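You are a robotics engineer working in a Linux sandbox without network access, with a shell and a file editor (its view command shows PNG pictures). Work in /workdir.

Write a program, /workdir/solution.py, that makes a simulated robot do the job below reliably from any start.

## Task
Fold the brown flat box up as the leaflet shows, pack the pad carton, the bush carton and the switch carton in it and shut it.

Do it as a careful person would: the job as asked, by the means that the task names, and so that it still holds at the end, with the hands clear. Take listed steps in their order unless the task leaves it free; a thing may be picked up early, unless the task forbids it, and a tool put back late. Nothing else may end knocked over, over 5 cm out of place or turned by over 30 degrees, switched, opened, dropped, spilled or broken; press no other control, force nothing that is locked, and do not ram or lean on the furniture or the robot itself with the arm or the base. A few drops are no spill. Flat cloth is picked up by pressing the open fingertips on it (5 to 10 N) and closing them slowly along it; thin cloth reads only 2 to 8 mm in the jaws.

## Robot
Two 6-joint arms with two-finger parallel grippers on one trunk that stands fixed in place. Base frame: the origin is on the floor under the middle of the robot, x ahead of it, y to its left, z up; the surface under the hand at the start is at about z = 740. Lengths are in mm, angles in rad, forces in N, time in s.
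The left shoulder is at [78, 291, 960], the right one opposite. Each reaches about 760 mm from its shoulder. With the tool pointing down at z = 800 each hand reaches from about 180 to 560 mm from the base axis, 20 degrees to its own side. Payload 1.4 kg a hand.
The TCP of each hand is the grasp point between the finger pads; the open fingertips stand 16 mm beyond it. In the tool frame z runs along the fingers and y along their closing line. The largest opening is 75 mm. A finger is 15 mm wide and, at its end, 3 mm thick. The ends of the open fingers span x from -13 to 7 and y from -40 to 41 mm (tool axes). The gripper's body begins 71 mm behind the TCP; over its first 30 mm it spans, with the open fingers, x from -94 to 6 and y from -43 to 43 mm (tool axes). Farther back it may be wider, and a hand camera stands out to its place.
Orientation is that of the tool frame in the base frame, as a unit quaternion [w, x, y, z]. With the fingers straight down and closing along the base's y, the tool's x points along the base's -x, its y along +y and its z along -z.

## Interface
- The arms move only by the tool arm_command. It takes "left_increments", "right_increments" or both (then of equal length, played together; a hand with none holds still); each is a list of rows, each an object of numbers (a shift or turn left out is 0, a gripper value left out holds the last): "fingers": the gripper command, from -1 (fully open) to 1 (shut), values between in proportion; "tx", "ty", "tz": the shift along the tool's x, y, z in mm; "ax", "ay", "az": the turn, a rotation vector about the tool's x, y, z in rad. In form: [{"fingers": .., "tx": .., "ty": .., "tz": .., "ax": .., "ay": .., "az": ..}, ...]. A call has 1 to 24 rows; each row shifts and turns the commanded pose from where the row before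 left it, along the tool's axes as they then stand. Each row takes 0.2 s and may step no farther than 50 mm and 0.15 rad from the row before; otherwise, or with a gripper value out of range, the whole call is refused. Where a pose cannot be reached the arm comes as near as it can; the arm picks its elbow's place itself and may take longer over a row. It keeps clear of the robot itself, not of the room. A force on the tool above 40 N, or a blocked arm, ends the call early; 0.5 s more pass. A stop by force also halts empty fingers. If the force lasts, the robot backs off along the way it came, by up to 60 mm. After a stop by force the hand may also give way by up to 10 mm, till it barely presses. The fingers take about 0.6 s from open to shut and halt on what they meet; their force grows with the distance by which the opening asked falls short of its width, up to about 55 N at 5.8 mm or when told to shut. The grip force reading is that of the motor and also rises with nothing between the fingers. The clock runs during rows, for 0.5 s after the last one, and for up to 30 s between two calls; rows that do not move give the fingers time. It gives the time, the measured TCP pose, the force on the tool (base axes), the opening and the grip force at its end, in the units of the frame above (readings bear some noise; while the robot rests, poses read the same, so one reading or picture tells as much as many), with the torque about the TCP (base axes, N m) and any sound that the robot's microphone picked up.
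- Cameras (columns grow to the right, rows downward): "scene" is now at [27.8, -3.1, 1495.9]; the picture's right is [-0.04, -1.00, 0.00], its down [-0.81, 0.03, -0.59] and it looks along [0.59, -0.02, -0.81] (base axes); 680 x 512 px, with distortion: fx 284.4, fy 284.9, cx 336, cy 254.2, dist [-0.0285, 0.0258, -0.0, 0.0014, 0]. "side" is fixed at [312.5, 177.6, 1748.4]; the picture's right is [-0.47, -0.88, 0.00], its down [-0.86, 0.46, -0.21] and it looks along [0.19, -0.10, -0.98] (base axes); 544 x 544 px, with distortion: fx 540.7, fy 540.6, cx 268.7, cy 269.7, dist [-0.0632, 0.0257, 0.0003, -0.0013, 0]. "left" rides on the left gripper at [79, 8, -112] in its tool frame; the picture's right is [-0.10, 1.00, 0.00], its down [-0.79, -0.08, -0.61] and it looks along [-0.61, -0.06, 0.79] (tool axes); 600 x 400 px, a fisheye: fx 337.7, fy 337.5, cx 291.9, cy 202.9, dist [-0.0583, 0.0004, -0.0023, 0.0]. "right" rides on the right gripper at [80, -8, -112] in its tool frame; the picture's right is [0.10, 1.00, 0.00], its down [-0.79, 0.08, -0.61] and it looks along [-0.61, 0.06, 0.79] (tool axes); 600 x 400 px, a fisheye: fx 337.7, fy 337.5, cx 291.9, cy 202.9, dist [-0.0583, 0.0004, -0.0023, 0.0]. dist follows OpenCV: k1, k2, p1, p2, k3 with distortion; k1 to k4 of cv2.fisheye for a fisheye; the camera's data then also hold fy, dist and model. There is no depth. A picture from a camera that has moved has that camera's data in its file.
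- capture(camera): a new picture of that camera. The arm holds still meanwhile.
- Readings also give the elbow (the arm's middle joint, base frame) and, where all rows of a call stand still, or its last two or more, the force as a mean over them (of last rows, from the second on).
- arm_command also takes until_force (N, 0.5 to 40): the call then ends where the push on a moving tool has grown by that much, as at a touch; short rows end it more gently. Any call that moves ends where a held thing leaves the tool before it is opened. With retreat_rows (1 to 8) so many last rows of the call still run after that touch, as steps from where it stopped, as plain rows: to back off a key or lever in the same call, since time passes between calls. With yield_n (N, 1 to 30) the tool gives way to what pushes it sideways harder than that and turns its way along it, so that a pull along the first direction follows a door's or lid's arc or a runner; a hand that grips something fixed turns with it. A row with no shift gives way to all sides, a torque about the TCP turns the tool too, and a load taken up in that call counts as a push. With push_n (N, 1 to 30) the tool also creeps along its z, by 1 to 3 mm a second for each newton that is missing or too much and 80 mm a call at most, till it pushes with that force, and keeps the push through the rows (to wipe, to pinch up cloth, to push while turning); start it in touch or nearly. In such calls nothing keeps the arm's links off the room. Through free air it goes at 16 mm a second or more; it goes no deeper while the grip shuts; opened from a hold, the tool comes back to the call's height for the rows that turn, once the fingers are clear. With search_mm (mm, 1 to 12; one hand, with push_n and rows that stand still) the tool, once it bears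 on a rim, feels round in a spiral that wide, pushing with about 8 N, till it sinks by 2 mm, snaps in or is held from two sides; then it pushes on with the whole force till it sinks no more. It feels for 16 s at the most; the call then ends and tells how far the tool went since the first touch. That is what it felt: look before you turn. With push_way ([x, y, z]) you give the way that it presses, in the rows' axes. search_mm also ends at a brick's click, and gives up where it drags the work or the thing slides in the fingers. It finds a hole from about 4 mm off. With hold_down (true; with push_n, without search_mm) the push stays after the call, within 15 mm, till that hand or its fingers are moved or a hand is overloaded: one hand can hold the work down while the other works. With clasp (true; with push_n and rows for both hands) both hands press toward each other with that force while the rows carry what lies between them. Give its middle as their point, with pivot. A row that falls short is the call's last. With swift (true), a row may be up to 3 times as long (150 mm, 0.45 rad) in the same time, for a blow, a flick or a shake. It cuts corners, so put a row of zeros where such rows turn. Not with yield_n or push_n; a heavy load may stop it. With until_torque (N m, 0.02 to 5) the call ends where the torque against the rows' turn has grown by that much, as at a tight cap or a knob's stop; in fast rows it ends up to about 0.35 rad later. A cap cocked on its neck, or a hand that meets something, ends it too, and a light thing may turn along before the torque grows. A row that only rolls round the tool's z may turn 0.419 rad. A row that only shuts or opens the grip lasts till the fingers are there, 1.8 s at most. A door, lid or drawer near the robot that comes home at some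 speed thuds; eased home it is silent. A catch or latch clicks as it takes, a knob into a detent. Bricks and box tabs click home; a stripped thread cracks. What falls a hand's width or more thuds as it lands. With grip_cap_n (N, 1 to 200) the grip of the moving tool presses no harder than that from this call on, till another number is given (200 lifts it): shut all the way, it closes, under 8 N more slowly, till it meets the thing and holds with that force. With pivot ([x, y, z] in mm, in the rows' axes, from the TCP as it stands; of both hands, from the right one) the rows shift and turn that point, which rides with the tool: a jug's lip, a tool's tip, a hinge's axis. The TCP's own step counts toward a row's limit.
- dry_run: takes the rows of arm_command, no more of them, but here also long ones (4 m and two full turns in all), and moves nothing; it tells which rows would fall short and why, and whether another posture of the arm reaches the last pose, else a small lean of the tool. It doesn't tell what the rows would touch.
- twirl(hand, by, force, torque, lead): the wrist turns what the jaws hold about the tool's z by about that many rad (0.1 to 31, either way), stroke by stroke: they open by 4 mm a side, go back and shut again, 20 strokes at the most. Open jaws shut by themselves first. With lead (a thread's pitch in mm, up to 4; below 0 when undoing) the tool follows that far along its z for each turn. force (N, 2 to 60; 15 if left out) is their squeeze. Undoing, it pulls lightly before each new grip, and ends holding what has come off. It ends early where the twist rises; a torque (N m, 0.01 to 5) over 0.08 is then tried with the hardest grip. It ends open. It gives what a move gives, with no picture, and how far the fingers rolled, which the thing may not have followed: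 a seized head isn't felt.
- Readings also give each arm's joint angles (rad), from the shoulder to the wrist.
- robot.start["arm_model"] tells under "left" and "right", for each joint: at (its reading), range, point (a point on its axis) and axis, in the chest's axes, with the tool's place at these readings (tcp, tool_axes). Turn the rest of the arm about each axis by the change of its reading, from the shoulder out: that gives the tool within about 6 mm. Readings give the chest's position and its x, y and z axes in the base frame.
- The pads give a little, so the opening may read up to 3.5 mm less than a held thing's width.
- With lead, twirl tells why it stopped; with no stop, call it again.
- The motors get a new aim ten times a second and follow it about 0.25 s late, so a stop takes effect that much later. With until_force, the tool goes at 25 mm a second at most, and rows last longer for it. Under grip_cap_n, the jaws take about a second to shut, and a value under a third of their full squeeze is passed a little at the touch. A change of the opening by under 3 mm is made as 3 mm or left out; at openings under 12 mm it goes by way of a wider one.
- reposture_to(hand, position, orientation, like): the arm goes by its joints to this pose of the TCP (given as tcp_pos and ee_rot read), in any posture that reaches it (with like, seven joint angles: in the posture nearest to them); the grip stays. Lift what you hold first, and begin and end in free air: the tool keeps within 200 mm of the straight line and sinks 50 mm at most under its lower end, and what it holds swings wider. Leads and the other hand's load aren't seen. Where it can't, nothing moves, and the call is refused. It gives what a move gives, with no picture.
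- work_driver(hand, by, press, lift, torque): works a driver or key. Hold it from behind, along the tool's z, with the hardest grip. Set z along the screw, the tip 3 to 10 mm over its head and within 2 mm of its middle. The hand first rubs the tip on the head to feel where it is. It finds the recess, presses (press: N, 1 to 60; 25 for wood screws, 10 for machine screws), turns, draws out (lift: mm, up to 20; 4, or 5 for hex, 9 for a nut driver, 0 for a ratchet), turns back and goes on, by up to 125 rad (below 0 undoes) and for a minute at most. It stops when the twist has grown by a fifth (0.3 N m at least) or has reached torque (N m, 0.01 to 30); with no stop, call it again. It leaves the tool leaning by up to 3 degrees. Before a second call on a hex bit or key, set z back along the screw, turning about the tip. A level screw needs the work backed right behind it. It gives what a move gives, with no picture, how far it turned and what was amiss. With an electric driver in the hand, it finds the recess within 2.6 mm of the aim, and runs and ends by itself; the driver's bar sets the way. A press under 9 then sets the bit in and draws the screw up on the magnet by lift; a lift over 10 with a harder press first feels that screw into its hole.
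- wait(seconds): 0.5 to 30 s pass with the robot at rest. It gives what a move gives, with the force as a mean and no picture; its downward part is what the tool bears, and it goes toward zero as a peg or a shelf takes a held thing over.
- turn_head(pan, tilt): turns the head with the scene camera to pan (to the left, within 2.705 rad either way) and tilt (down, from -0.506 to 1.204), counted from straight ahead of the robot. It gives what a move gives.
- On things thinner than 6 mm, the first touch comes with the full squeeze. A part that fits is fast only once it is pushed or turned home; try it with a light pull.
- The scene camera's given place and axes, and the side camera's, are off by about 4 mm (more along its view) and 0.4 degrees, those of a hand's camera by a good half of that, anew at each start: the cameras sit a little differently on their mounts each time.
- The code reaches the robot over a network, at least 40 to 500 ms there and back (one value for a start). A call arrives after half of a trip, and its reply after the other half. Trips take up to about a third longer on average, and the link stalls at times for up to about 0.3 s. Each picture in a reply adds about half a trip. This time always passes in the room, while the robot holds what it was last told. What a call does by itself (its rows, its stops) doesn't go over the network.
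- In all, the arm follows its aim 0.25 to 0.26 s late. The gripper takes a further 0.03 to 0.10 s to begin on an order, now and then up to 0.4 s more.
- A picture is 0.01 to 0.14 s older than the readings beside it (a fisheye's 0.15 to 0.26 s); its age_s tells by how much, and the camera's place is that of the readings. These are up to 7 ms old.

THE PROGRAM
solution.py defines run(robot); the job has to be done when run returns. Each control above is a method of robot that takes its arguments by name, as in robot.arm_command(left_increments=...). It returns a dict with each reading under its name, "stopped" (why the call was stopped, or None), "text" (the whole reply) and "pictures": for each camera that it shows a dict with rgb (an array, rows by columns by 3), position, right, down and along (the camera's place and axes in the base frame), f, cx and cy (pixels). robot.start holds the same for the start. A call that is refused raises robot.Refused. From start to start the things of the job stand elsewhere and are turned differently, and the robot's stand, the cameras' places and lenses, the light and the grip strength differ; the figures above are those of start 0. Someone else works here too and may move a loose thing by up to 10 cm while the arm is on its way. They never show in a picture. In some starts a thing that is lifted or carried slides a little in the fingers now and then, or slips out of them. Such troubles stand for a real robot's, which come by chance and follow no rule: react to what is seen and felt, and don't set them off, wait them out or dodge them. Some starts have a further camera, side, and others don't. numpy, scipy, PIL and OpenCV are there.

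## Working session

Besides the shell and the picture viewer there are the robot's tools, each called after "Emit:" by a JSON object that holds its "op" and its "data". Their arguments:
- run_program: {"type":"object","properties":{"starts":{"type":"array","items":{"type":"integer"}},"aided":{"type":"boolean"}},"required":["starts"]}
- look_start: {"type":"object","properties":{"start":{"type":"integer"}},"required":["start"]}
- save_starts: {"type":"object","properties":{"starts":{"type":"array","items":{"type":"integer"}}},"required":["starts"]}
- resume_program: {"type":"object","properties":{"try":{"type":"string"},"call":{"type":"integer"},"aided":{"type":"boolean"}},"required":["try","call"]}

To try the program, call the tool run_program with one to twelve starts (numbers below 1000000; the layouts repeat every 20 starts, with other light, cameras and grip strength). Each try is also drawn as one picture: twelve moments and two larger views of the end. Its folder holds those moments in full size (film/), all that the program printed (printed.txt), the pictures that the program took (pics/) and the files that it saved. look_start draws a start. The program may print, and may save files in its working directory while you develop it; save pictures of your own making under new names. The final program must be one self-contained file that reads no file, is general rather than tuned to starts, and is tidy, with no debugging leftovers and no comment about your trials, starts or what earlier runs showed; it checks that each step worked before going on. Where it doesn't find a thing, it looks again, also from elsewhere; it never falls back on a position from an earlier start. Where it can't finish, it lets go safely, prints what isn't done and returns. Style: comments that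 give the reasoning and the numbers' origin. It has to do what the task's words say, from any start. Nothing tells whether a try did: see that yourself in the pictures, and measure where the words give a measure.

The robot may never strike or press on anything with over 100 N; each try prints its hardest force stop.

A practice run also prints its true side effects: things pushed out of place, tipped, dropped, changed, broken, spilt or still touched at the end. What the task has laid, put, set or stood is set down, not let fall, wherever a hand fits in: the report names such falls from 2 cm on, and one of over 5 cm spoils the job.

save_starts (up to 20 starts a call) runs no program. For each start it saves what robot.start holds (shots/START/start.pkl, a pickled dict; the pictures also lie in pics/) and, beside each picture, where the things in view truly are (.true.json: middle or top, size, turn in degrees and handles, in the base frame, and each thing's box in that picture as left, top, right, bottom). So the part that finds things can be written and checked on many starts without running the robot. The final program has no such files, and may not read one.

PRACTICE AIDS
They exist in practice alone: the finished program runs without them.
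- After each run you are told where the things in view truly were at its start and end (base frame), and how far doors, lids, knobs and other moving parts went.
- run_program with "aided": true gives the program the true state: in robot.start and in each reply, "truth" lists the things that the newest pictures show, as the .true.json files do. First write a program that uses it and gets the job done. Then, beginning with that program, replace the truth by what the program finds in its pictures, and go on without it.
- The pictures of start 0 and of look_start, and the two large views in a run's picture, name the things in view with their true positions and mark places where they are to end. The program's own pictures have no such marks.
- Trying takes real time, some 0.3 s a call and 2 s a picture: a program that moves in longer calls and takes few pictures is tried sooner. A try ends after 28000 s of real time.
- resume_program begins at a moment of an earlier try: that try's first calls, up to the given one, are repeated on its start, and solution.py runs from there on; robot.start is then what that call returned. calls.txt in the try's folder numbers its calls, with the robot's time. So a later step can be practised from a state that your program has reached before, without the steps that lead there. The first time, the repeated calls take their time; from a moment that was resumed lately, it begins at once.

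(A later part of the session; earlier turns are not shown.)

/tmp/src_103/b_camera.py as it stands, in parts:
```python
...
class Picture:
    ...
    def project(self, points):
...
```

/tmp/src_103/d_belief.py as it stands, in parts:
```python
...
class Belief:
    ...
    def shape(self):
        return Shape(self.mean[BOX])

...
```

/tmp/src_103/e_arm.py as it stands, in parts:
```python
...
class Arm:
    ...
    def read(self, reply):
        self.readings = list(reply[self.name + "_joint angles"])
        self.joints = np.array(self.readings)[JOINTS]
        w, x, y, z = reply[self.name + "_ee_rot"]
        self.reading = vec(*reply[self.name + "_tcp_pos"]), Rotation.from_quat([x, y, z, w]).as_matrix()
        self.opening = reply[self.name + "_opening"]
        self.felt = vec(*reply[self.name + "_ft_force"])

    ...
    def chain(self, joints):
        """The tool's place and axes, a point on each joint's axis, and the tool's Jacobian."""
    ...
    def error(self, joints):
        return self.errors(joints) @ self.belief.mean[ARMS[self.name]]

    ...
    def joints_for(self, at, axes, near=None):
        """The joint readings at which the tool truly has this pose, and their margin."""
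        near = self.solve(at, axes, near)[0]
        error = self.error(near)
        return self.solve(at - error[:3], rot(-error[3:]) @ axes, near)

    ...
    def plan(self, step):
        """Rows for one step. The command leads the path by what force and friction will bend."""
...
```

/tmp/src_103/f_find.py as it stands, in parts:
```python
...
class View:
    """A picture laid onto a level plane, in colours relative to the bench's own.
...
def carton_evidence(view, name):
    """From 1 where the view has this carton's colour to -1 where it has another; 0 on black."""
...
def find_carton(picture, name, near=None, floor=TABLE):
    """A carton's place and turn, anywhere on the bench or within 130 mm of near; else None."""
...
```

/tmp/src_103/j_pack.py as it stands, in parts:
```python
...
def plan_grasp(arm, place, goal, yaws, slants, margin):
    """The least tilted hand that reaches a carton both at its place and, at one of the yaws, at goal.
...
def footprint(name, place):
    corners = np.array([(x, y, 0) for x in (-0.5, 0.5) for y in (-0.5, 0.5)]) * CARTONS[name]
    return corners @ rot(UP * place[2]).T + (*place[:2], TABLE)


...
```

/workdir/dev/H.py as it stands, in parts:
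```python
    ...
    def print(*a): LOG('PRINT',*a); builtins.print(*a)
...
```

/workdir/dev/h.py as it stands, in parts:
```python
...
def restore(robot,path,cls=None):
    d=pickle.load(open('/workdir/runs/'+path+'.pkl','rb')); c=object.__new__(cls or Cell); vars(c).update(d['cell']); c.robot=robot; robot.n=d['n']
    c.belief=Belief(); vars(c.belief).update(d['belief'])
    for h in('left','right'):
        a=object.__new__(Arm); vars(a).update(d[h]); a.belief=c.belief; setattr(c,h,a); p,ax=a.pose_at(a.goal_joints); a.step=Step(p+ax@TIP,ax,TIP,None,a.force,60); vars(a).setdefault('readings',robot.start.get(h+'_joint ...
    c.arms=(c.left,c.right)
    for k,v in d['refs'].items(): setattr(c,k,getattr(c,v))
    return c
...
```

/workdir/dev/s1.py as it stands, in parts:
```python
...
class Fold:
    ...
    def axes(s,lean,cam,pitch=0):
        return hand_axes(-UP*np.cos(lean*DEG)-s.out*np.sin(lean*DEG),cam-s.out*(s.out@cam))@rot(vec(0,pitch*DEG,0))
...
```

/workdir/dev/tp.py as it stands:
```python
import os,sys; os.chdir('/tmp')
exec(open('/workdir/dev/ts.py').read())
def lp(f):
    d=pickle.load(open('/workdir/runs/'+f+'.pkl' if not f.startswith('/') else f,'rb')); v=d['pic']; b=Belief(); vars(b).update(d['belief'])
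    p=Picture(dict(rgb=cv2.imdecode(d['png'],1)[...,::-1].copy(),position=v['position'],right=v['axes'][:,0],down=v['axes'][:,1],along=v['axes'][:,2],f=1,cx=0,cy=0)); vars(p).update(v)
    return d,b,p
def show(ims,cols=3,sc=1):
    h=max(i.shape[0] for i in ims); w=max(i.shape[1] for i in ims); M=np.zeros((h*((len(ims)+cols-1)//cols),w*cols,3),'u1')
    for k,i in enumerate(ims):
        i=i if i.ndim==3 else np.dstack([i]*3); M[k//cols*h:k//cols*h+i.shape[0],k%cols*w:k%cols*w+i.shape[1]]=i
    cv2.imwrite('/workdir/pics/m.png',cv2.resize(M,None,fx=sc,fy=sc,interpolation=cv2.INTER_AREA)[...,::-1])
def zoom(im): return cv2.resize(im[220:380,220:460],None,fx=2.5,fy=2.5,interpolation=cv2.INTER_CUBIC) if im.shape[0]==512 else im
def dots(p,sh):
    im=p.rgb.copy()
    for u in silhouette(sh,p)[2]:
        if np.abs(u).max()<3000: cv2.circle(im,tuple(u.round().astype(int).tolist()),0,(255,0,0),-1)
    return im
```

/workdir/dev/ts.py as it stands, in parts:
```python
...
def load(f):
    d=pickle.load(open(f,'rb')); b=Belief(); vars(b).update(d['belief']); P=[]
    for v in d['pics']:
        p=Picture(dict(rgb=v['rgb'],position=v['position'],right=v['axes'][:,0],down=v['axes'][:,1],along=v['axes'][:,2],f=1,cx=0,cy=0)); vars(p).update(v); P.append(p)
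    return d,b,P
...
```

```bash
cd /workdir; for s in 16; do sed -n '/^== 8/,/tabs have not/p' runs/103_start$s/log.txt | cut -c1-150 | tail -42; done
```

```text
roll_front:154 f e[3,2,6] o47 F[0,-3,6] #287 top=25 inner=13
roll_front:154 f e[1,5,6] o44 F[0,2,6] #288 top=49
roll_front:154 f e[1,1,-3] o39 F[-1,1,9] #289 front=82 top=92
roll_front:156 f e[3,2,-4] o45 F[-1,-1,4] #290 front=91 inner=8 e+-=99
roll_front:156 b e[-2,1,1] o0 F[0,1,20] #294 box [370, -5, 741] 180.0 t0 top=96 e+-=96
roll_front:156 f e[3,2,-1] o41 F[2,-5,6] #295 s+=92
roll_front:156 f e[3,2,-1] o41 F[2,-5,6] #295 
roll_front:156 b e[-3,0,1] o0 F[1,3,22] #299 inner=11
roll_front:156 f e[4,3,4] o39 F[0,-6,8] #300 
roll_front:156 f e[4,3,4] o39 F[0,-6,8] #300 
roll_front:156 b e[-4,0,1] o0 F[0,2,20] #304 box [370, -4, 741] -180.0 t0 top=98 inner=22 e+-=94
roll_front:156 f e[5,2,6] o34 F[2,-9,9] #305 
roll_front:156 f e[5,2,6] o34 F[2,-9,9] #305 
roll_front:156 b e[-5,-2,2] o0 F[-1,1,19] #309 box [368, -2, 741] -180.0 t0 inner=37 e--=93
roll_front:156 f e[6,0,7] o29 F[4,-10,6] #310 
roll_front:156 f e[6,0,7] o29 F[4,-10,6] #310 
roll_front:158 f e[5,1,8] o29 F[5,-9,4] #311 inner=46
roll_front:158 f e[5,2,8] o31 F[4,-5,1] #312 inner=51 e+-=92
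roll_front:158 b e[-5,0,0] o0 F[-1,0,20] #316 box [367, -1, 741] -180.0 t0 top=91 inner=64
roll_front:158 f e[5,3,9] o27 F[-2,-2,5] #317 top=93
roll_front:158 f e[5,3,9] o27 F[-2,-2,5] #317 
roll_front:158 f e[5,3,9] o23 F[-1,-2,4] #318 top=88 inner=72
roll_front:159 f e[5,3,9] o19 F[4,-6,4] #319 top=78 inner=88
roll_front:162 f e[5,3,8] o18 F[0,-3,8] #320 
roll_front:162 f e[5,2,4] o16 F[0,-2,10] #321 inner=87
roll_front:162 f e[4,2,3] o17 F[1,-3,15] #322 top=80
roll_front:162 f e[4,3,1] o17 F[0,-4,20] #323 
roll_front:162 f e[3,3,-9] o19 F[-1,-2,22] #324 front=89 e+-=90 e--=90
roll_front:163 f e[4,2,-11] o19 F[4,-3,-3] #325 
roll_front:164 f e[-1,0,-6] o29 F[0,0,-1] #326 front=52 top=58 inner=50
leave:99 b e[2,1,-4] o0 F[-1,-2,0] #327 box [365, -3, 741] -180.0 t0 
sights:179 f e[3,3,-6] o29 F[2,2,-1] b e[2,0,9] o0 F[2,-2,-2] #328 
   fit p331 152 dbox [7.3 2.9] 0.3 front:0/52 top:0/58 inner:0/50 e+-:96/89 e--:96/90
sights:188 f e[-1,1,-1] o75 F[0,-1,2] #332 
sights:190 f e[0,-1,-2] o75 F[2,1,-1] #334 
sights:188 b e[0,0,1] o75 F[-1,-1,0] #335 
sights:190 b e[0,2,-2] o75 F[3,-2,-1] #337 
   scan {'front': (48, 52.1), 'top': (60, 58.0), 'inner': (60, 50.4)}
   fit p336 230 dbox [6.3 2.8] 0.3 inner:59/50 e+-:96/89 e--:96/90
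   fit p336 140 dbox [4.9 2.3] 0.3 inner:59/50 e+-:96/89 e--:96/90
   fit p336 78 dbox [4.5 2.7] 0.4 inner:59/50 e+-:96/89 e--:96/90
PRINT roll the front wall over: the tabs have not clicked home
```

```bash
cd /workdir; for s in 14; do sed -n '/^== 8/,/^== 9/p' runs/103_start$s/log.txt | cut -c1-150 | tail -32; done
```

```text
lift:148 f e[0,2,-1] o40 F[0,-5,0] #358 front=23
lift:148 f e[0,2,-1] o40 F[0,-4,0] #359 front=31
lift:148 f e[0,3,-1] o40 F[0,-5,1] #360 front=39
lift:148 f e[0,4,-2] o40 F[3,-4,0] #361 front=47
lift:156 f e[4,-1,-1] o40 F[-3,1,0] #362 front=19 top=1 inner=1
roll_front:150 f e[0,0,-1] o4 F[1,-2,-1] #363 front=76 top=6 inner=5
roll_front:154 f e[0,1,0] o4 F[4,-3,0] #364 front=90
roll_front:154 f e[-1,1,2] o44 F[-2,-3,3] #365 top=13 inner=11 e+-=97
roll_front:154 f e[-1,2,5] o47 F[0,-3,5] #366 top=29 inner=14
roll_front:154 f e[-2,5,6] o44 F[-1,-1,6] #367 top=50
roll_front:154 f e[-2,5,3] o38 F[-1,1,9] #368 top=76
roll_front:156 f e[0,-1,-1] o45 F[0,-2,5] #369 top=83 e+-=95
roll_front:156 f e[0,0,-1] o41 F[3,-5,4] #370 top=92 inner=19
roll_front:156 f e[0,0,0] o38 F[2,-5,4] #371 top=95 inner=21 s+=90
roll_front:156 f e[0,0,0] o33 F[3,-9,5] #372 top=99 inner=32 e+-=93 e--=93
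roll_front:156 b e[2,-2,1] o0 F[-1,0,19] #376 box [369, 12, 741] 178.0 t0 top=97 inner=46
roll_front:156 f e[1,-2,1] o30 F[1,-8,3] #377 
roll_front:156 f e[1,-2,1] o30 F[1,-8,3] #377 
roll_front:158 f e[1,-1,2] o30 F[4,-8,1] #378 inner=53
roll_front:158 f e[0,0,3] o30 F[0,-7,1] #379 inner=59
roll_front:158 f e[0,1,2] o28 F[-2,-3,2] #380 box [370, 11, 741] 178.0 t0 top=90 inner=70
roll_front:158 f e[0,2,4] o22 F[1,-4,-1] #381 box [370, 11, 742] 178.0 t0 top=76 inner=92
roll_front:159 f e[-1,0,4] o14 F[-1,-4,1] #382 box [370, 11, 741] 178.0 t0 top=70 inner=110 e+-=90 e--=90
   ! 383 heard: click, click
roll_front:162 f e[0,0,2] o12 F[-2,-3,4] #383 top=80 inner=100
roll_front:162 f e[0,-1,-2] o9 F[-1,-2,5] #384 top=82 inner=99
roll_front:163 f e[0,-1,-2] o9 F[4,-3,-3] #385 
roll_front:164 f e[1,-2,-3] o30 F[0,0,-2] #386 
leave:99 b e[2,1,-4] o0 F[-3,-1,0] #387 
check_front:193 f e[-1,-1,2] o30 F[0,1,0] b e[5,0,-2] o0 F[3,-2,0] #388 
   fit p389 205 dbox [-1.4 -0.5] 0.0 e++:86/89
== 9 fold up the back call 389 t 763.8 real 1068
```

```bash
cd /workdir; for s in 1 15; do sed -n '/^== 8/,/tabs have not/p' runs/103_start$s/log.txt | cut -c1-120 | grep -E "roll_front:1(5[4-9]|6)|dbox" | uniq | head -32; echo; done; sed -n 288,312p runs/103_start16/calls.txt | cut -c1-200
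```

```text
   fit p285 72 dbox [ 1.9 -1.7] -0.2 s-:98/92
   fit p293 116 dbox [ 1.4 -0.3] 0.3 s-:98/92
   fit p294 155 dbox [ 0.8 -0.1] 0.1 s-:98/92
   fit p297 0 dbox [ 0.8 -0.1] 0.1 s-:98/92
   fit p297 48 dbox [ 2.2 -1.4] 0.3 s-:98/92
roll_front:154 f e[1,5,2] o4 F[1,-1,1] #316 front=90
roll_front:154 f e[0,6,4] o44 F[-2,-3,2] #317 top=15 inner=12 e--=92
roll_front:154 f e[1,5,6] o47 F[0,-1,7] #318 top=30
roll_front:154 f e[-1,6,5] o44 F[2,-1,7] #319 top=53
roll_front:154 f e[0,3,1] o38 F[0,0,8] #320 front=86 top=82
roll_front:156 f e[2,0,2] o45 F[1,-6,9] #321 
roll_front:156 f e[2,1,1] o41 F[2,-3,5] #322 front=91 top=92 e+-=93
roll_front:156 f e[2,2,1] o39 F[3,-7,5] #323 top=98 inner=15
roll_front:156 b e[-5,1,1] o0 F[0,2,20] #327 inner=30 e+-=92
roll_front:156 f e[3,0,2] o33 F[2,-8,6] #328 
roll_front:156 b e[-6,0,1] o0 F[0,-1,20] #332 box [368, 2, 741] 180.0 t0 inner=43 e--=90
roll_front:156 f e[4,-1,2] o29 F[3,-11,4] #333 
roll_front:158 f e[3,1,4] o28 F[3,-7,2] #334 inner=52
roll_front:158 f e[3,3,4] o33 F[4,-8,1] #335 inner=54
roll_front:158 f e[2,3,4] o27 F[-2,-3,3] #336 top=95 inner=63 e--=92
roll_front:158 f e[2,4,7] o23 F[0,-4,0] #337 box [368, 2, 742] 180.0 t1 top=82 inner=82
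roll_front:159 f e[1,4,5] o19 F[2,-9,3] #338 box [369, 1, 741] 180.0 t0 top=74 inner=95
roll_front:162 f e[2,4,3] o17 F[-1,-2,4] #339 box [369, 1, 741] 179.0 t0 
roll_front:162 f e[2,3,-1] o16 F[-2,-2,6] #340 top=75 inner=94
roll_front:162 f e[2,3,-3] o16 F[0,-3,11] #341 
roll_front:162 f e[2,4,-8] o17 F[1,-3,16] #342 e--=90
roll_front:162 f e[1,4,-17] o18 F[-1,-2,19] #343 front=89 e+-=90
roll_front:163 f e[2,2,-18] o18 F[5,-2,-7] #344 box [369, 1, 742] 179.0 t0 
roll_front:164 f e[0,-1,-4] o30 F[-1,1,-1] #345 box [369, 1, 741] 179.0 t0 front=52 top=58 inner=54
   fit p348 156 dbox [ 1.4 -1.3] 0.7 front:0/52 top:0/58 inner:0/54 e+-:94/89
   fit p353 248 dbox [ 1.2 -1.2] 0.7 e+-:94/89
   fit p353 92 dbox [ 0.6 -1.8] 0.6 inner:57/54 e+-:94/89

   fit p269 47 dbox [4.7 1.4] 0.5 s-:97/92 e+-:96/93
roll_front:154 f e[3,3,1] o4 F[3,-3,-1] #288 front=91
roll_front:154 f e[2,1,2] o44 F[-3,-2,3] #289 top=13 inner=11 e+-=95
roll_front:154 f e[2,2,5] o47 F[0,-4,5] #290 top=29 inner=13 e--=96
roll_front:154 f e[0,5,5] o44 F[0,1,7] #291 top=52
roll_front:154 f e[0,4,1] o39 F[1,0,8] #292 front=87 top=81
roll_front:156 f e[2,1,1] o45 F[0,-4,6] #293 front=91 top=83 inner=11 s+=88
roll_front:156 f e[2,0,1] o40 F[1,-4,5] #294 top=93 inner=13 s+=90
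roll_front:156 f e[2,0,1] o38 F[2,-7,5] #295 top=98 inner=16 e+-=94
roll_front:156 b e[-1,2,1] o0 F[2,1,22] #299 box [369, 4, 741] -179.0 t0 inner=30 e+-=92 e--=92
roll_front:156 f e[3,0,2] o34 F[2,-8,5] #300 
roll_front:156 b e[-1,2,0] o0 F[-1,1,22] #304 box [367, 6, 741] -179.0 t0 inner=41
roll_front:156 f e[4,-3,3] o30 F[1,-9,5] #305 inner=43
roll_front:156 f e[4,-3,3] o30 F[1,-9,5] #305 
roll_front:158 f e[4,-1,4] o30 F[4,-9,2] #306 inner=50
roll_front:158 f e[3,0,4] o32 F[4,-7,1] #307 box [367, 5, 741] -179.0 t0 inner=55
roll_front:158 f e[2,0,4] o27 F[-3,-3,1] #308 top=92 inner=67
roll_front:158 f e[2,1,5] o23 F[-3,-3,1] #309 box [368, 5, 741] -180.0 t0 top=80 inner=84
roll_front:159 f e[2,1,5] o18 F[1,-7,4] #310 top=70 inner=102
roll_front:162 f e[2,1,3] o16 F[-2,-1,5] #311 
roll_front:162 f e[2,0,-1] o14 F[-1,-3,6] #312 inner=100 s+=89
roll_front:162 f e[2,0,-2] o14 F[2,-5,11] #313 top=72
roll_front:162 f e[1,0,-7] o15 F[0,-4,16] #314 e--=91
roll_front:162 f e[1,1,-16] o15 F[-1,-3,20] #315 e+-=90
roll_front:163 f e[2,0,-16] o15 F[2,-3,-6] #316 box [368, 5, 743] -180.0 t1 
roll_front:164 f e[1,-2,-4] o30 F[0,0,-1] #317 box [368, 4, 741] -180.0 t0 front=52 top=58 inner=58
   fit p320 172 dbox [4.7 0.4] 0.3 front:0/52 top:0/58 inner:0/58 e+-:96/88 e--:96/90
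   fit p325 250 dbox [4.4 0.3] 0.4 top:61/58 inner:60/58 e+-:96/88 e--:96/90
   fit p325 110 dbox [4.7 1. ] 0.3 e+-:96/88 e--:96/90
   fit p325 84 dbox [4.  0.8] 0.5 top:62/58 inner:55/58 e+-:96/88 e--:96/90

288 576.5 s arm_command
289 577.9 s arm_command
290 578.9 s arm_command
291 580.3 s arm_command
292 581.1 s reposture_to
293 581.9 s reposture_to
294 583.7 s arm_command
295 585.0 s arm_command
296 586.5 s arm_command
297 587.3 s reposture_to
298 588.1 s reposture_to
299 589.9 s arm_command
300 591.1 s arm_command
301 592.6 s arm_command
302 593.4 s reposture_to
303 594.2 s reposture_to
304 596.0 s arm_command
305 597.3 s arm_command
306 598.6 s arm_command
307 599.4 s reposture_to
308 600.2 s reposture_to
309 602.1 s arm_command
310 603.3 s arm_command
311 604.3 s arm_command
312 605.8 s arm_command
```

```bash
cd /workdir; for d in runs/102_start{2,5,8,11,13} runs/103_start{0,3,4,6,9,10,12,14,1,15,16}; do echo "$(basename $d) stops $(sed -n '/^== 8/,/leave:99/p' $d/log.txt | grep -cE 'roll_front:1[56][0-9] b ')  $(sed -n '/^== 8/,/leave:99/p' $d/log.txt | grep -E 'roll_front:159' | head -1 | cut -c15-110)"; done
```

```text
102_start2 stops 4   f e[-1,6,6] o13 F[2,-6,4] #309 top=70 inner=110
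102_start5 stops 1   f e[1,4,5] o14 F[-1,-2,2] #303 top=69 inner=111 e+-=90 e--=90
102_start8 stops 3   f e[1,1,6] o14 F[1,-6,1] #270 box [372, 9, 742] 179.0 t0 top=70 inner=110 e+-=90 e--=90
102_start11 stops 3   f e[-1,6,5] o13 F[-1,-6,2] #306 top=69 inner=111 e--=90
102_start13 stops 3   f e[2,0,6] o19 F[2,-9,4] #291 box [365, 1, 741] 179.0 t0 top=73 inner=96
103_start0 stops 3   f e[0,3,5] o14 F[-2,-3,1] #381 box [369, -2, 742] -178.0 t1 top=69 inner=110 e+-=91
103_start3 stops 1   f e[-1,4,5] o18 F[-2,-5,4] #343 top=71 inner=101
103_start4 stops 1   f e[1,3,5] o13 F[2,-7,3] #316 box [371, -2, 741] 179.0 t0 top=70 inner=110 e+-=90 e--=90
103_start6 stops 2   f e[1,1,4] o14 F[-2,-3,1] #428 box [369, -5, 741] 179.0 t0 top=70 inner=110 e+-=90 e--=90
103_start9 stops 3   f e[3,2,5] o14 F[-1,-3,5] #298 top=70 inner=110 e+-=90 e--=90
103_start10 stops 2   f e[0,2,4] o14 F[-3,-2,2] #266 top=70 inner=110 e+-=90 e--=90
103_start12 stops 3   f e[-2,1,0] o14 F[0,-5,2] #283 box [368, -4, 741] 0.0 t0 top=70 inner=110 e--=90
103_start14 stops 1   f e[-1,0,4] o14 F[-1,-4,1] #382 box [370, 11, 741] 178.0 t0 top=70 inner=110 e+-=90 e--=90
103_start1 stops 2   f e[1,4,5] o19 F[2,-9,3] #338 box [369, 1, 741] 180.0 t0 top=74 inner=95
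103_start15 stops 2   f e[2,1,5] o18 F[1,-7,4] #310 top=70 inner=102
103_start16 stops 5   f e[5,3,9] o19 F[4,-6,4] #319 top=78 inner=88
```

```bash
cd /workdir; sed -n '/tabs have not/,$p' runs/103_start16/log.txt | cut -c1-140 | uniq | sed -n 2,48p
```

```text
back_off:120 f e[2,0,-3] o75 F[0,2,-1] #338 
back_off:120 b e[-2,1,-1] o75 F[1,0,-1] #339 
back_off:122 f e[1,0,1] o75 F[-1,1,0] b e[-2,-1,-1] o75 F[1,0,1] #340 
__init__:90 b e[-2,3,1] o0 F[1,1,1] #341 
   fit p342 74 dbox [3.8 1.5] 0.6 top:62/58 inner:57/50 s-:98/91 e+-:96/89 e--:96/90
press:96 b e[-2,3,1] o0 F[1,2,22] #343 
roll_front:147 f e[0,-3,0] o75 F[-1,-2,0] #344 front=82
roll_front:154 f e[0,-5,-11] o44 F[-1,1,1] #345 front=66 top=64 inner=54
roll_front:154 f e[1,-4,-2] o40 F[2,-2,13] #346 top=56 inner=63
roll_front:156 f e[2,-6,-2] o45 F[-1,-7,9] #347 front=72 e+-=101 e--=92
roll_front:156 f e[2,-6,2] o43 F[1,-8,10] #348 front=73 top=49 inner=71
roll_front:156 f e[3,-6,6] o41 F[2,-10,11] #349 front=76 top=38 inner=83
roll_front:156 f e[2,-4,12] o37 F[2,-9,12] #350 front=81 top=16 inner=105
roll_front:156 f e[3,-1,9] o30 F[2,-7,6] #351 front=91 top=45 inner=92 e+-=98 e--=97
roll_front:158 f e[1,0,7] o28 F[2,-6,4] #352 top=55 inner=94 e+-=95 e--=95
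roll_front:158 f e[1,2,7] o31 F[1,-6,2] #353 top=59
roll_front:158 b e[-3,2,1] o0 F[-1,1,19] #357 box [364, -2, 741] -180.0 t0 inner=102 e+-=92 e--=92
roll_front:158 f e[1,2,6] o25 F[4,-8,5] #358 
roll_front:158 b e[-3,1,1] o0 F[-1,-1,17] #362 box [363, -1, 742] 180.0 t0 top=63 inner=108
roll_front:158 f e[2,0,7] o20 F[1,-5,5] #363 box [363, -1, 741] 180.0 t0 
roll_front:158 f e[2,0,7] o20 F[1,-5,5] #363 
roll_front:159 f e[2,0,7] o13 F[-2,-4,3] #364 inner=118 e--=90
roll_front:162 f e[2,-1,5] o12 F[-3,-3,6] #365 inner=116
roll_front:162 f e[2,-2,-4] o9 F[2,-6,6] #366 top=67 inner=113
roll_front:162 f e[2,-2,-4] o9 F[1,-4,13] #367 
roll_front:162 f e[2,-2,-10] o9 F[0,-4,16] #368 top=69 inner=111
roll_front:162 f e[1,-1,-16] o9 F[0,-5,20] #369 top=71 inner=109 e+-=90
roll_front:163 f e[1,-2,-18] o9 F[2,-4,-5] #370 box [363, -1, 742] 180.0 t0 
roll_front:164 f e[0,2,-5] o30 F[1,-1,-1] #371 box [363, -1, 741] 180.0 t0 front=52 top=31 inner=65
leave:99 b e[4,3,-5] o0 F[-1,1,0] #372 box [363, -2, 741] 180.0 t0 
sights:179 f e[-2,2,-10] o30 F[-1,0,0] b e[3,-1,8] o0 F[2,-1,-1] #373 
   fit p376 239 dbox [5.2 2.2] 0.2 front:49/52 top:62/31 inner:56/65 e+-:96/89 e--:96/90
sights:188 f e[0,0,2] o74 F[0,0,2] #377 
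sights:190 f e[1,1,-1] o74 F[3,1,-2] #379 
sights:188 b e[0,2,1] o75 F[2,4,-1] #380 
sights:190 b e[0,2,-2] o75 F[0,-1,0] #382 
   scan {'front': (48, 52.0), 'top': (48, 31.0), 'inner': (48, 65.1)}
   fit p381 326 dbox [5.1 2.6] 0.2 front:49/52 top:50/31 inner:50/65 e+-:96/89 e--:96/90
   fit p381 135 dbox [4.6 1.4] 0.1 top:48/31 inner:50/65 e+-:96/89 e--:96/90
   fit p381 120 dbox [4.7 2.6] 0.2 top:48/31 inner:50/65 e+-:96/89 e--:96/90
PRINT roll the front wall over: the tabs have not clicked home
back_off:120 f e[2,2,0] o74 F[-2,-2,1] #383 
back_off:120 b e[-1,0,-1] o75 F[1,1,0] #384 
back_off:122 f e[0,0,1] o74 F[0,0,1] b e[1,0,-1] o75 F[-1,1,1] #385 
__init__:90 b e[-4,2,1] o0 F[3,3,1] #386 
   fit p387 70 dbox [3.7 3.8] 0.5 top:48/31 inner:50/65 s-:97/91 e+-:96/89 e--:96/90
press:96 b e[-3,1,2] o0 F[0,1,20] #388 
```

```bash
cd /workdir; sed -n '/^== 3/,$p' runs/103_start7/log.txt | cut -c1-140 | head -16; sed -n '/^== 3/,/^== 4/p' runs/103_start3/log.txt | cut -c1-150 | grep -v back_off | head -50
```

```text
== 3 make room call 42 t 86.5 real 115
clear_bench:131 f e[0,1,-1] o75 F[-1,2,-2] b e[0,0,-1] o75 F[2,-2,-2] #43 
   fit p44 253 dbox [3.8 4.3] 0.2
   find pad [2.5 3.5] 2
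   find bush [8.5 4.5] 4
   find switch [8.5 4.5] 1
set_aside:104 f e[0,1,-1] o75 F[-1,0,-1] b e[0,0,-1] o75 F[0,-1,-1] #45 
   fit p46 250 dbox [3.7 4.2] 0.2
approach:55 b e[7,6,-17] o75 F[-2,-3,0] #47 
   fit p48 0 dbox [3.7 4.2] 0.2
   find bush None
PRINT make room: the bush carton is not under the hand
back_off:120 f e[-1,0,0] o75 F[-1,-1,0] #49 
back_off:120 b e[-2,-1,-11] o75 F[-1,1,-1] #50 
back_off:122 f e[-1,3,-1] o75 F[2,2,-3] b e[5,0,-11] o75 F[0,-1,-1] #51 
   fit p52 251 dbox [3.8 4.2] 0.2
== 3 make room call 42 t 86.9 real 116
clear_bench:131 f e[1,1,0] o75 F[0,4,-2] b e[1,0,-2] o75 F[2,-2,-2] #43 
   fit p44 264 dbox [2.5 2.8] -0.5
   find pad [3.5 0.5] 0
   find bush [4.5 0.5] 1
   find switch [3.5 1.5] -1
set_aside:104 f e[2,1,0] o75 F[0,2,-2] b e[1,0,-2] o75 F[1,-1,0] #45 
   fit p46 261 dbox [2.3 2.9] -0.5
approach:55 f e[-3,1,1] o75 F[-2,0,1] #47 
   fit p48 17 dbox [1.6 1.2] -0.5
   find pad None
PRINT make room: the pad carton is not under the hand
   fit p52 260 dbox [2.  2.3] -0.5
clear_bench:131 f e[0,3,0] o75 F[-1,3,-2] b e[1,-1,-2] o75 F[1,-2,0] #53 
   fit p54 271 dbox [2.2 2.6] -0.5
   find pad [2.5 0.5] -2
   find bush [4.5 0.5] 1
   find switch [3.5 1.5] -1
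set_aside:104 f e[1,3,0] o75 F[0,1,-2] b e[1,0,-2] o75 F[1,-1,-1] #55 
   fit p56 257 dbox [2.2 2.8] -0.5
approach:55 f e[-2,1,2] o75 F[1,-1,1] #57 
   fit p58 25 dbox [1.6 1.7] -0.5
   find pad None
PRINT make room: the pad carton is not under the hand
   fit p62 257 dbox [2.1 2.2] -0.5
clear_bench:131 f e[1,0,2] o75 F[-1,0,0] b e[-1,-1,-2] o75 F[1,-1,-2] #63 
   fit p64 262 dbox [2.3 2.6] -0.5
   find pad [2.5 0.5] -2
   find bush [4.5 0.5] 1
   find switch [3.5 1.5] -1
set_aside:104 f e[2,0,2] o75 F[-1,1,-1] b e[-1,-1,-2] o75 F[0,-2,0] #65 
   fit p66 261 dbox [2.3 2.7] -0.5
approach:55 f e[2,-1,3] o75 F[7,1,-1] #67 
   fit p68 27 dbox [2.1 2. ] -0.5
   find pad [ 0.8 -1.2] 0
carry_carton:85 f e[-2,-1,0] o75 F[-4,0,-1] #69 
   ! 70 stopped in row 1 (left hand): the force on the tool passed its limit at 40 N (the readings are from after the stop); the commanded pose is now
carry_carton:86 f e[0,-1,-4] o63 F[-1,0,0] #72 
PRINT make room: stopped in row 1 (left hand): the force on the tool passed its limit at 40 N (the readings are from after the stop); the commanded po
   fit p76 263 dbox [2.2 2.5] -0.5
clear_bench:131 f e[-1,0,0] o75 F[0,2,-2] b e[1,-2,-3] o75 F[1,-1,0] #77 
   fit p78 260 dbox [2.1 2.6] -0.5
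   find pad [2.5 0.5] -2
   find bush [4.5 0.5] 1
   find switch [3.5 1.5] -1
set_aside:104 f e[0,0,0] o75 F[0,2,-1] b e[1,-2,-2] o75 F[2,-1,-1] #79 
   fit p80 263 dbox [2.3 2.6] -0.5
approach:55 f e[2,1,3] o75 F[3,0,0] #81 
   fit p82 25 dbox [1.9 2.3] -0.5
   find pad [ 0.8 -1.2] 0
```

```bash
cd /workdir; cat > /tmp/t2.py <<'EOF'
exec(open('/workdir/dev/tp.py').read())
ims=[]
for f,n in (('103_start7/p048','bush'),('103_start3/p048','pad'),('103_start3/p068','pad')):
    d,b,p=lp(f); t=d['T'][n]; size=vec(*CARTONS[n]); near=vec(*t['centre'])
    v=View(p,TABLE+size[2],near[:2]-130,(174,174),1.5); e=carton_evidence(v,n)
    im=p.rgb.copy(); cv2.circle(im,tuple(p.project(near+UP*size[2]/2).round().astype(int).tolist()),4,(255,0,0),-1); im[p.hidden>0,2]=160
    ims+= [im, cv2.resize(((e+1)*127).astype('u1'),(400,400))]
    print(find_carton(p,n,near),t['centre'],t['yaw'],p.position)
show(ims,2,0.8)
EOF
python3 /tmp/t2.py; sed -n 66,73p runs/103_start3/calls.txt;  grep -A3 "! 70" runs/103_start3/log.txt | cut -c1-300
```

```text
None [536.0, -180.0, 750.0] 156.0 [ 444.9 -146.7  902.5]
None [528.0, 155.0, 748.0] -164.0 [437.1 132.4 924.1]
[529.2 153.2   0.3] [528.0, 155.0, 748.0] -164.0 [445.2 145.8 936.4]
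66 132.3 s capture
67 136.8 s arm_command
68 137.3 s capture
69 140.2 s arm_command
70 142.1 s arm_command
71 143.3 s reposture_to
72 144.6 s reposture_to
73 147.9 s arm_command
   ! 70 stopped in row 1 (left hand): the force on the tool passed its limit at 40 N (the readings are from after the stop); the commanded pose is now the measured one
carry_carton:86 f e[0,-1,-4] o63 F[-1,0,0] #72 
PRINT make room: stopped in row 1 (left hand): the force on the tool passed its limit at 40 N (the readings are from after the stop); the commanded pose is now the measured one
back_off:120 f e[1,-2,-4] o75 F[2,1,-1] #73 
```

View /workdir/pics/m.png

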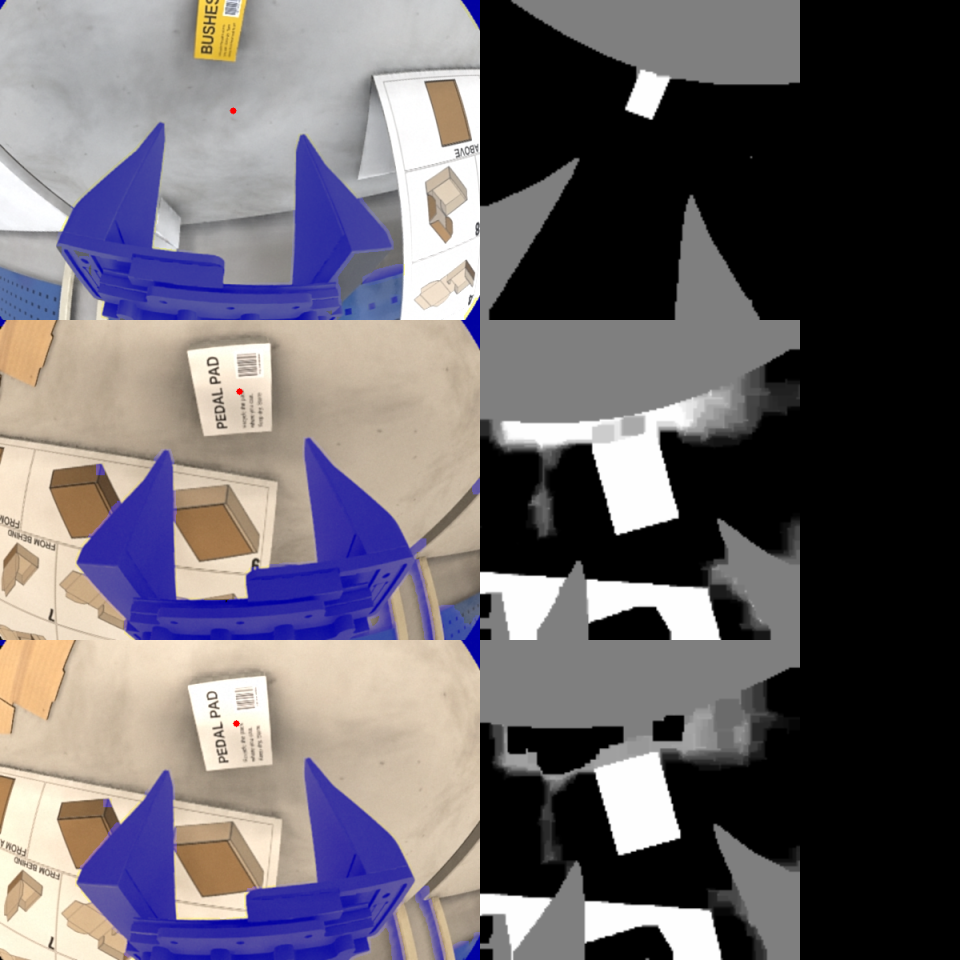

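```bash
cd /workdir; cat > /tmp/t3.py <<'EOF'
exec(open('/workdir/dev/tp.py').read())
np.set_printoptions(precision=2)
class R: 
    start={}; n=0
def cell(p): return restore(R(),p)
for run,h,place,pic in (('103_start3','left',vec(529,153,0.3),'068'),('103_start7','right',vec(544,-175,160*DEG),'048')):
    c=cell(run+'/ck3'); a=getattr(c,h); print(a.limits.T)
    for m in (0.13,0.08):
        g=plan_grasp(a,place,vec(300,400*a.side,740),place[2]+vec(0,30,-30,60,-60)*DEG,(0,8,-8,16,-16,24,-24),m)
        for s in (g[0],a.off(g[0],UP*70),a.off(g[0],UP*130)):
            j,mm=a.joints_for(s.at-s.axes@TIP,s.axes); J=a.chain(j)[3]
            print(m,s.axes[:,2],s.axes[:,0],j,round(mm,2),np.linalg.svd(J*vec(1,1,1,200,200,200)[:,None])[1][-1].round(), a.error(j)[:3],a.error(j)[3:]/DEG)
    d,b,p=lp(run+'/p'+pic); print('cam',p.reported[0],p.position,p.reported[1][:,2],p.axes[:,2])
EOF
python3 /tmp/t3.py; sed -n '/^== 1/,/^== 3/p' runs/103_start7/log.txt | grep fit; grep -E "approach|find bush|fit" runs/103_start7/log.txt | tail -12
```

```text
[[-2.58 -1.54  0.03 -1.54  0.03 -2.06]
 [ 3.02  2.06  3.05  1.54  3.11  2.06]]
0.13 [ 0.  0. -1.] [-0.96 -0.3   0.  ] [0.25 1.41 0.42 1.35 1.56 0.56] 0.19 12.0 [ 2.1  -2.59 -1.18] [-0.06 -1.86 -0.48]
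0.13 [ 0.07 -0.02 -1.  ] [-0.95 -0.3  -0.06] [0.25 1.17 0.61 1.32 1.56 0.56] 0.21 24.0 [ 1.72 -2.89 -0.16] [-0.06 -1.85 -0.48]
0.13 [ 0.13 -0.04 -0.99] [-0.95 -0.3  -0.11] [0.25 1.05 0.61 1.38 1.56 0.56] 0.16 25.0 [ 1.15 -3.09  0.67] [-0.08 -1.86 -0.48]
0.08 [ 0.  0. -1.] [-0.96 -0.3   0.  ] [0.25 1.41 0.42 1.35 1.56 0.56] 0.19 12.0 [ 2.1  -2.59 -1.18] [-0.06 -1.86 -0.48]
0.08 [ 0.07 -0.02 -1.  ] [-0.95 -0.3  -0.06] [0.25 1.17 0.61 1.32 1.56 0.56] 0.21 24.0 [ 1.72 -2.89 -0.16] [-0.06 -1.85 -0.48]
0.08 [ 0.13 -0.04 -0.99] [-0.95 -0.3  -0.11] [0.25 1.05 0.61 1.38 1.56 0.56] 0.16 25.0 [ 1.15 -3.09  0.67] [-0.08 -1.86 -0.48]
cam [443.1 148.3 941.8] [445.21 145.76 936.42] [ 0.63  0.08 -0.77] [ 0.66  0.08 -0.75]
[[-2.58 -1.54  0.03 -1.54  0.03 -2.06]
 [ 3.02  2.06  3.05  1.54  3.11  2.06]]
0.13 [ 0.16 -0.06 -0.98] [-0.93  0.34 -0.17] [0.22 1.25 0.74 1.12 1.68 0.55] 0.42 31.0 [ 5.05 14.71  0.11] [ 2.13 -6.37 -0.43]
0.13 [ 0.16 -0.06 -0.98] [-0.93  0.34 -0.17] [0.22 1.23 0.51 1.38 1.68 0.55] 0.16 18.0 [ 4.79 14.81 -0.36] [ 2.15 -6.51 -0.43]
0.13 [ 0.29 -0.03 -0.96] [-0.89  0.34 -0.28] [0.22 0.94 0.84 1.2  1.68 0.55] 0.34 38.0 [ 4.06 14.71  4.23] [ 2.34 -6.44 -0.3 ]
0.08 [ 0.16 -0.06 -0.98] [-0.93  0.34 -0.17] [0.22 1.25 0.74 1.12 1.68 0.55] 0.42 31.0 [ 5.05 14.71  0.11] [ 2.13 -6.37 -0.43]
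0.08 [ 0.16 -0.06 -0.98] [-0.93  0.34 -0.17] [0.22 1.23 0.51 1.38 1.68 0.55] 0.16 18.0 [ 4.79 14.81 -0.36] [ 2.15 -6.51 -0.43]
0.08 [ 0.29 -0.03 -0.96] [-0.89  0.34 -0.28] [0.22 0.94 0.84 1.2  1.68 0.55] 0.34 38.0 [ 4.06 14.71  4.23] [ 2.34 -6.44 -0.3 ]
cam [ 449.1 -159.7  915.6] [ 444.85 -146.69  902.49] [ 0.59 -0.24 -0.77] [ 0.67 -0.22 -0.7 ]
   fit p8 148 dbox [0.6 2. ] -0.2
   fit p10 115 dbox [-1.1  2.9] -0.1
   fit p12 124 dbox [-1.5  3.7] -0.1
   fit p14 135 dbox [-1.9  3.5] -0.1
   fit p17 62 dbox [-1.9  3.5] -0.1
   fit p19 112 dbox [-1.9  3.4] -0.1
   fit p21 69 dbox [-1.8  3.4] -0.1
   fit p23 248 dbox [-1.3  3. ] -0.1
   fit p24 252 dbox [-0.8  2.6] -0.1
   fit p26 108 dbox [1.9 2.8] 0.1
   fit p28 123 dbox [2.6 2.9] 0.1
   fit p30 146 dbox [3.7 3.2] 0.3
   fit p32 102 dbox [3.9 4. ] 0.3
   fit p35 116 dbox [4.3 4.5] 0.3
   fit p37 86 dbox [4.1 4.4] 0.2
   fit p39 92 dbox [4.  4.8] 0.2
   fit p41 254 dbox [3.9 4.6] 0.2
   fit p42 257 dbox [3.8 4.4] 0.2
   fit p66 258 dbox [3.9 4.1] 0.2
approach:55 b e[3,2,-7] o75 F[4,4,0] #67 
   fit p68 0 dbox [3.9 4.1] 0.2
   find bush None
   fit p72 251 dbox [3.9 3.9] 0.2
   fit p74 258 dbox [3.9 3.9] 0.2
   find bush [8.5 4.5] 4
   fit p76 255 dbox [4.  3.9] 0.2
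approach:55 b e[2,5,-10] o75 F[-3,-3,0] #77 
   fit p78 0 dbox [4.  3.9] 0.2
   find bush None
   fit p82 265 dbox [3.9 3.9] 0.2
```

```bash
cd /workdir; cat > /tmp/t2.py <<'EOF'
exec(open('/workdir/dev/tp.py').read())
ims=[]
for f,n in (('103_start7/p048','bush'),('103_start7/p068','bush'),('103_start7/p078','bush'),('103_start7/p046','bush')):
    d,b,p=lp(f); im=dots(p,b.shape())
    for n in CARTONS:
        t=d['T'][n]; pts=footprint(n,vec(*t['centre'][:2],t['yaw']*DEG))+UP*CARTONS[n][2]
        cv2.polylines(im,[p.project(pts)[[0,1,3,2]].round().astype('i4').clip(-3000,3000)],True,(255,0,0),1)
    ims+=[im]; print(p.position,p.reported[0])
show(ims,2,0.8)
EOF
python3 /tmp/t2.py; sed -n 46,50p runs/103_start7/calls.txt; ls runs/103_start7/pics | tail -8; cat runs/103_start7/pics/*048*right.json 2>/dev/null | head -c 700
```

```text
[ 444.9 -146.7  902.5] [ 449.1 -159.7  915.6]
[ 447.5 -146.2  905.5] [ 451.3 -159.7  917.8]
[ 445.7 -148.4  901.7] [ 449.3 -161.9  914.2]
[  26.     1.6 1498.5] [  27.4    0.1 1495.4]
46 93.6 s capture
47 98.3 s arm_command
48 98.7 s capture
49 101.5 s arm_command
50 104.8 s arm_command
091_scene.json
091_scene.png
093_right.json
093_right.png
098_scene.json
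098_scene.png
102_scene.json
102_scene.png
```

View /workdir/pics/m.png

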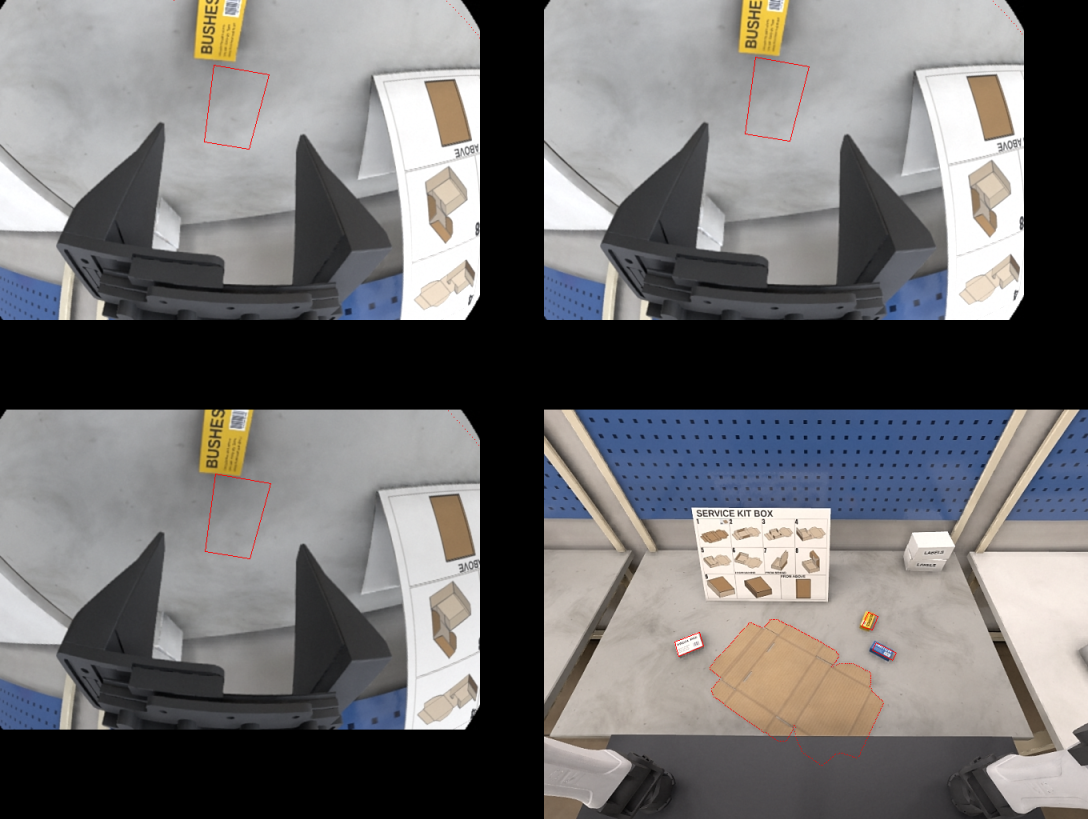

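```bash
cd /workdir; ls runs/103_start7/pics | grep right.json | tail -5; python3 - <<'EOF'
import json,glob
for f in sorted(glob.glob('/workdir/runs/103_start7/pics/*right.json'))[-6:]:
    d=json.load(open(f)); print(f[-14:],{k:d[k] for k in d if k in('age_s','position','along')})
EOF
cat > /tmp/t3.py <<'EOF'
exec(open('/workdir/dev/tp.py').read())
np.set_printoptions(precision=2)
class R: 
    start={}; n=0
c=restore(R(),'103_start7/ck3'); a=c.right
d,b,p=lp('103_start7/p048'); t=d['T']['bush']
g=plan_grasp(a,vec(544,-175,160*DEG),vec(300,-400,740),160*DEG+vec(0,30,-30,60,-60)*DEG,(0,8,-8,16,-16,24,-24),0.13)
pts=footprint('bush',vec(*t['centre'][:2],t['yaw']*DEG))+UP*20
print('now',p.project(pts).round().ravel())
s0=a.off(g[0],UP*70); rel=s0.axes.T@(p.position-s0.at), s0.axes.T@p.axes
for h in (70,100,130):
    s=a.off(g[0],UP*h); p.position=s.at+s.axes@rel[0]; p.axes=s.axes@rel[1]; print(h,p.project(pts).round().ravel())
for e in np.arange(0,0.8,0.1):
    j=vec(0.22,1.23,e,1.38,1.68,0.55); at,ax,P,J=a.chain(j); print(round(e,1),np.linalg.norm(P[3]-P[1]).round(1),np.linalg.svd(J*vec(1,1,1,200,200,200)[:,None])[1][-1].round())
rows=a.plan(a.off(g[0],UP*130,opening=75)); print(len(rows)); rows=a.plan(a.off(g[0],UP*70)); print([{k:round(v,2) for k,v in r.items()} for r in rows])
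EOF
python3 /tmp/t3.py
```

```text
049_right.json
059_right.json
071_right.json
082_right.json
093_right.json
047_right.json {'position': [293.5, -117.2, 907.0], 'along': [0.0611, 0.6476, -0.7595], 'age_s': 0.24}
049_right.json {'position': [344.6, -190.2, 952.3], 'along': [0.3042, 0.1944, -0.9325], 'age_s': 0.244}
059_right.json {'position': [449.1, -159.7, 915.6], 'along': [0.5906, -0.2399, -0.7704], 'age_s': 0.237}
071_right.json {'position': [449.6, -160.4, 930.9], 'along': [0.7088, -0.2088, -0.6737], 'age_s': 0.226}
082_right.json {'position': [451.3, -159.7, 917.8], 'along': [0.5977, -0.2372, -0.7659], 'age_s': 0.244}
093_right.json {'position': [449.3, -161.9, 914.2], 'along': [0.5893, -0.2379, -0.7721], 'age_s': 0.242}
now [311. 186. 255. 177. 336.  93. 267.  81.]
70 [311. 186. 255. 177. 336.  93. 267.  81.]
100 [307. 146. 257. 139. 328.  62. 268.  52.]
130 [301. 110. 255. 105. 319.  33. 265.  26.]
0.0 512.5 16.0
0.1 515.0 10.0
0.2 516.1 3.0
0.3 516.0 4.0
0.4 514.6 11.0
0.5 511.9 17.0
0.6 507.9 24.0
0.7 502.7 30.0
9
[{'tx': 5.29, 'ty': 0.51, 'tz': 29.04, 'ax': 0.04, 'ay': 0.06, 'az': -0.01}, {'tx': 4.56, 'ty': 1.82, 'tz': 25.4, 'ax': 0.03, 'ay': 0.06, 'az': -0.01}]
```

```bash
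cd /workdir; cat > /tmp/t2.py <<'EOF'
exec(open('/workdir/dev/tp.py').read())
ims=[]
d,b,h=lp('103_start7/p046')
def top(p):
    X=np.dstack([*np.meshgrid(np.arange(300,950,2.),np.arange(300,-500,-2.),indexing='xy'),np.full((400,325),740.)]).transpose(1,0,2)[::-1]
    return cv2.remap(p.rgb,p.project(X).astype('f4'),None,cv2.INTER_LINEAR)
ims=[top(h)]
for f in ('103_start7/p048','103_start7/p058'):
    d,b,p=lp(f); ims.append(top(p))
show(ims,3,1)
EOF
python3 /tmp/t2.py; grep -n "approach" runs/103_start7/log.txt; grep -h "approach:55" runs/103*/log.txt | awk '{print $3}' | tr '\n' ' '
```

```text
50:approach:55 b e[7,6,-17] o75 F[-2,-3,0] #47 
65:approach:55 b e[-3,-2,6] o75 F[0,0,2] #57 
80:approach:55 b e[3,2,-7] o75 F[4,4,0] #67 
95:approach:55 b e[2,5,-10] o75 F[-3,-3,0] #77 
e[-1,0,2] e[-2,0,2] e[-1,3,1] e[-2,0,1] e[0,0,1] e[0,1,4] e[2,4,-6] e[-5,-4,1] e[-1,-3,5] e[1,2,1] e[-2,-1,1] e[1,-1,1] e[0,0,2] e[1,0,0] e[0,-2,-3] e[-1,-1,-3] e[0,1,2] e[-1,0,3] e[1,0,1] e[-1,1,2] e[-1,1,7] e[-3,0,0] e[2,2,0] e[1,-1,1] e[-4,2,7] e[-3,1,1] e[-2,1,2] e[2,-1,3] e[2,1,3] e[-4,0,1] e[-2,1,3] e[-1,-1,3] e[-3,-2,0] e[2,1,0] e[-2,1,2] e[-3,0,2] e[2,-1,0] e[-2,-1,-1] e[-1,0,3] e[7,6,-17] e[-3,-2,6] e[3,2,-7] e[2,5,-10] e[-2,-1,0] e[0,-1,1] e[0,0,2] e[-1,1,0] e[-1,0,1] 
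```

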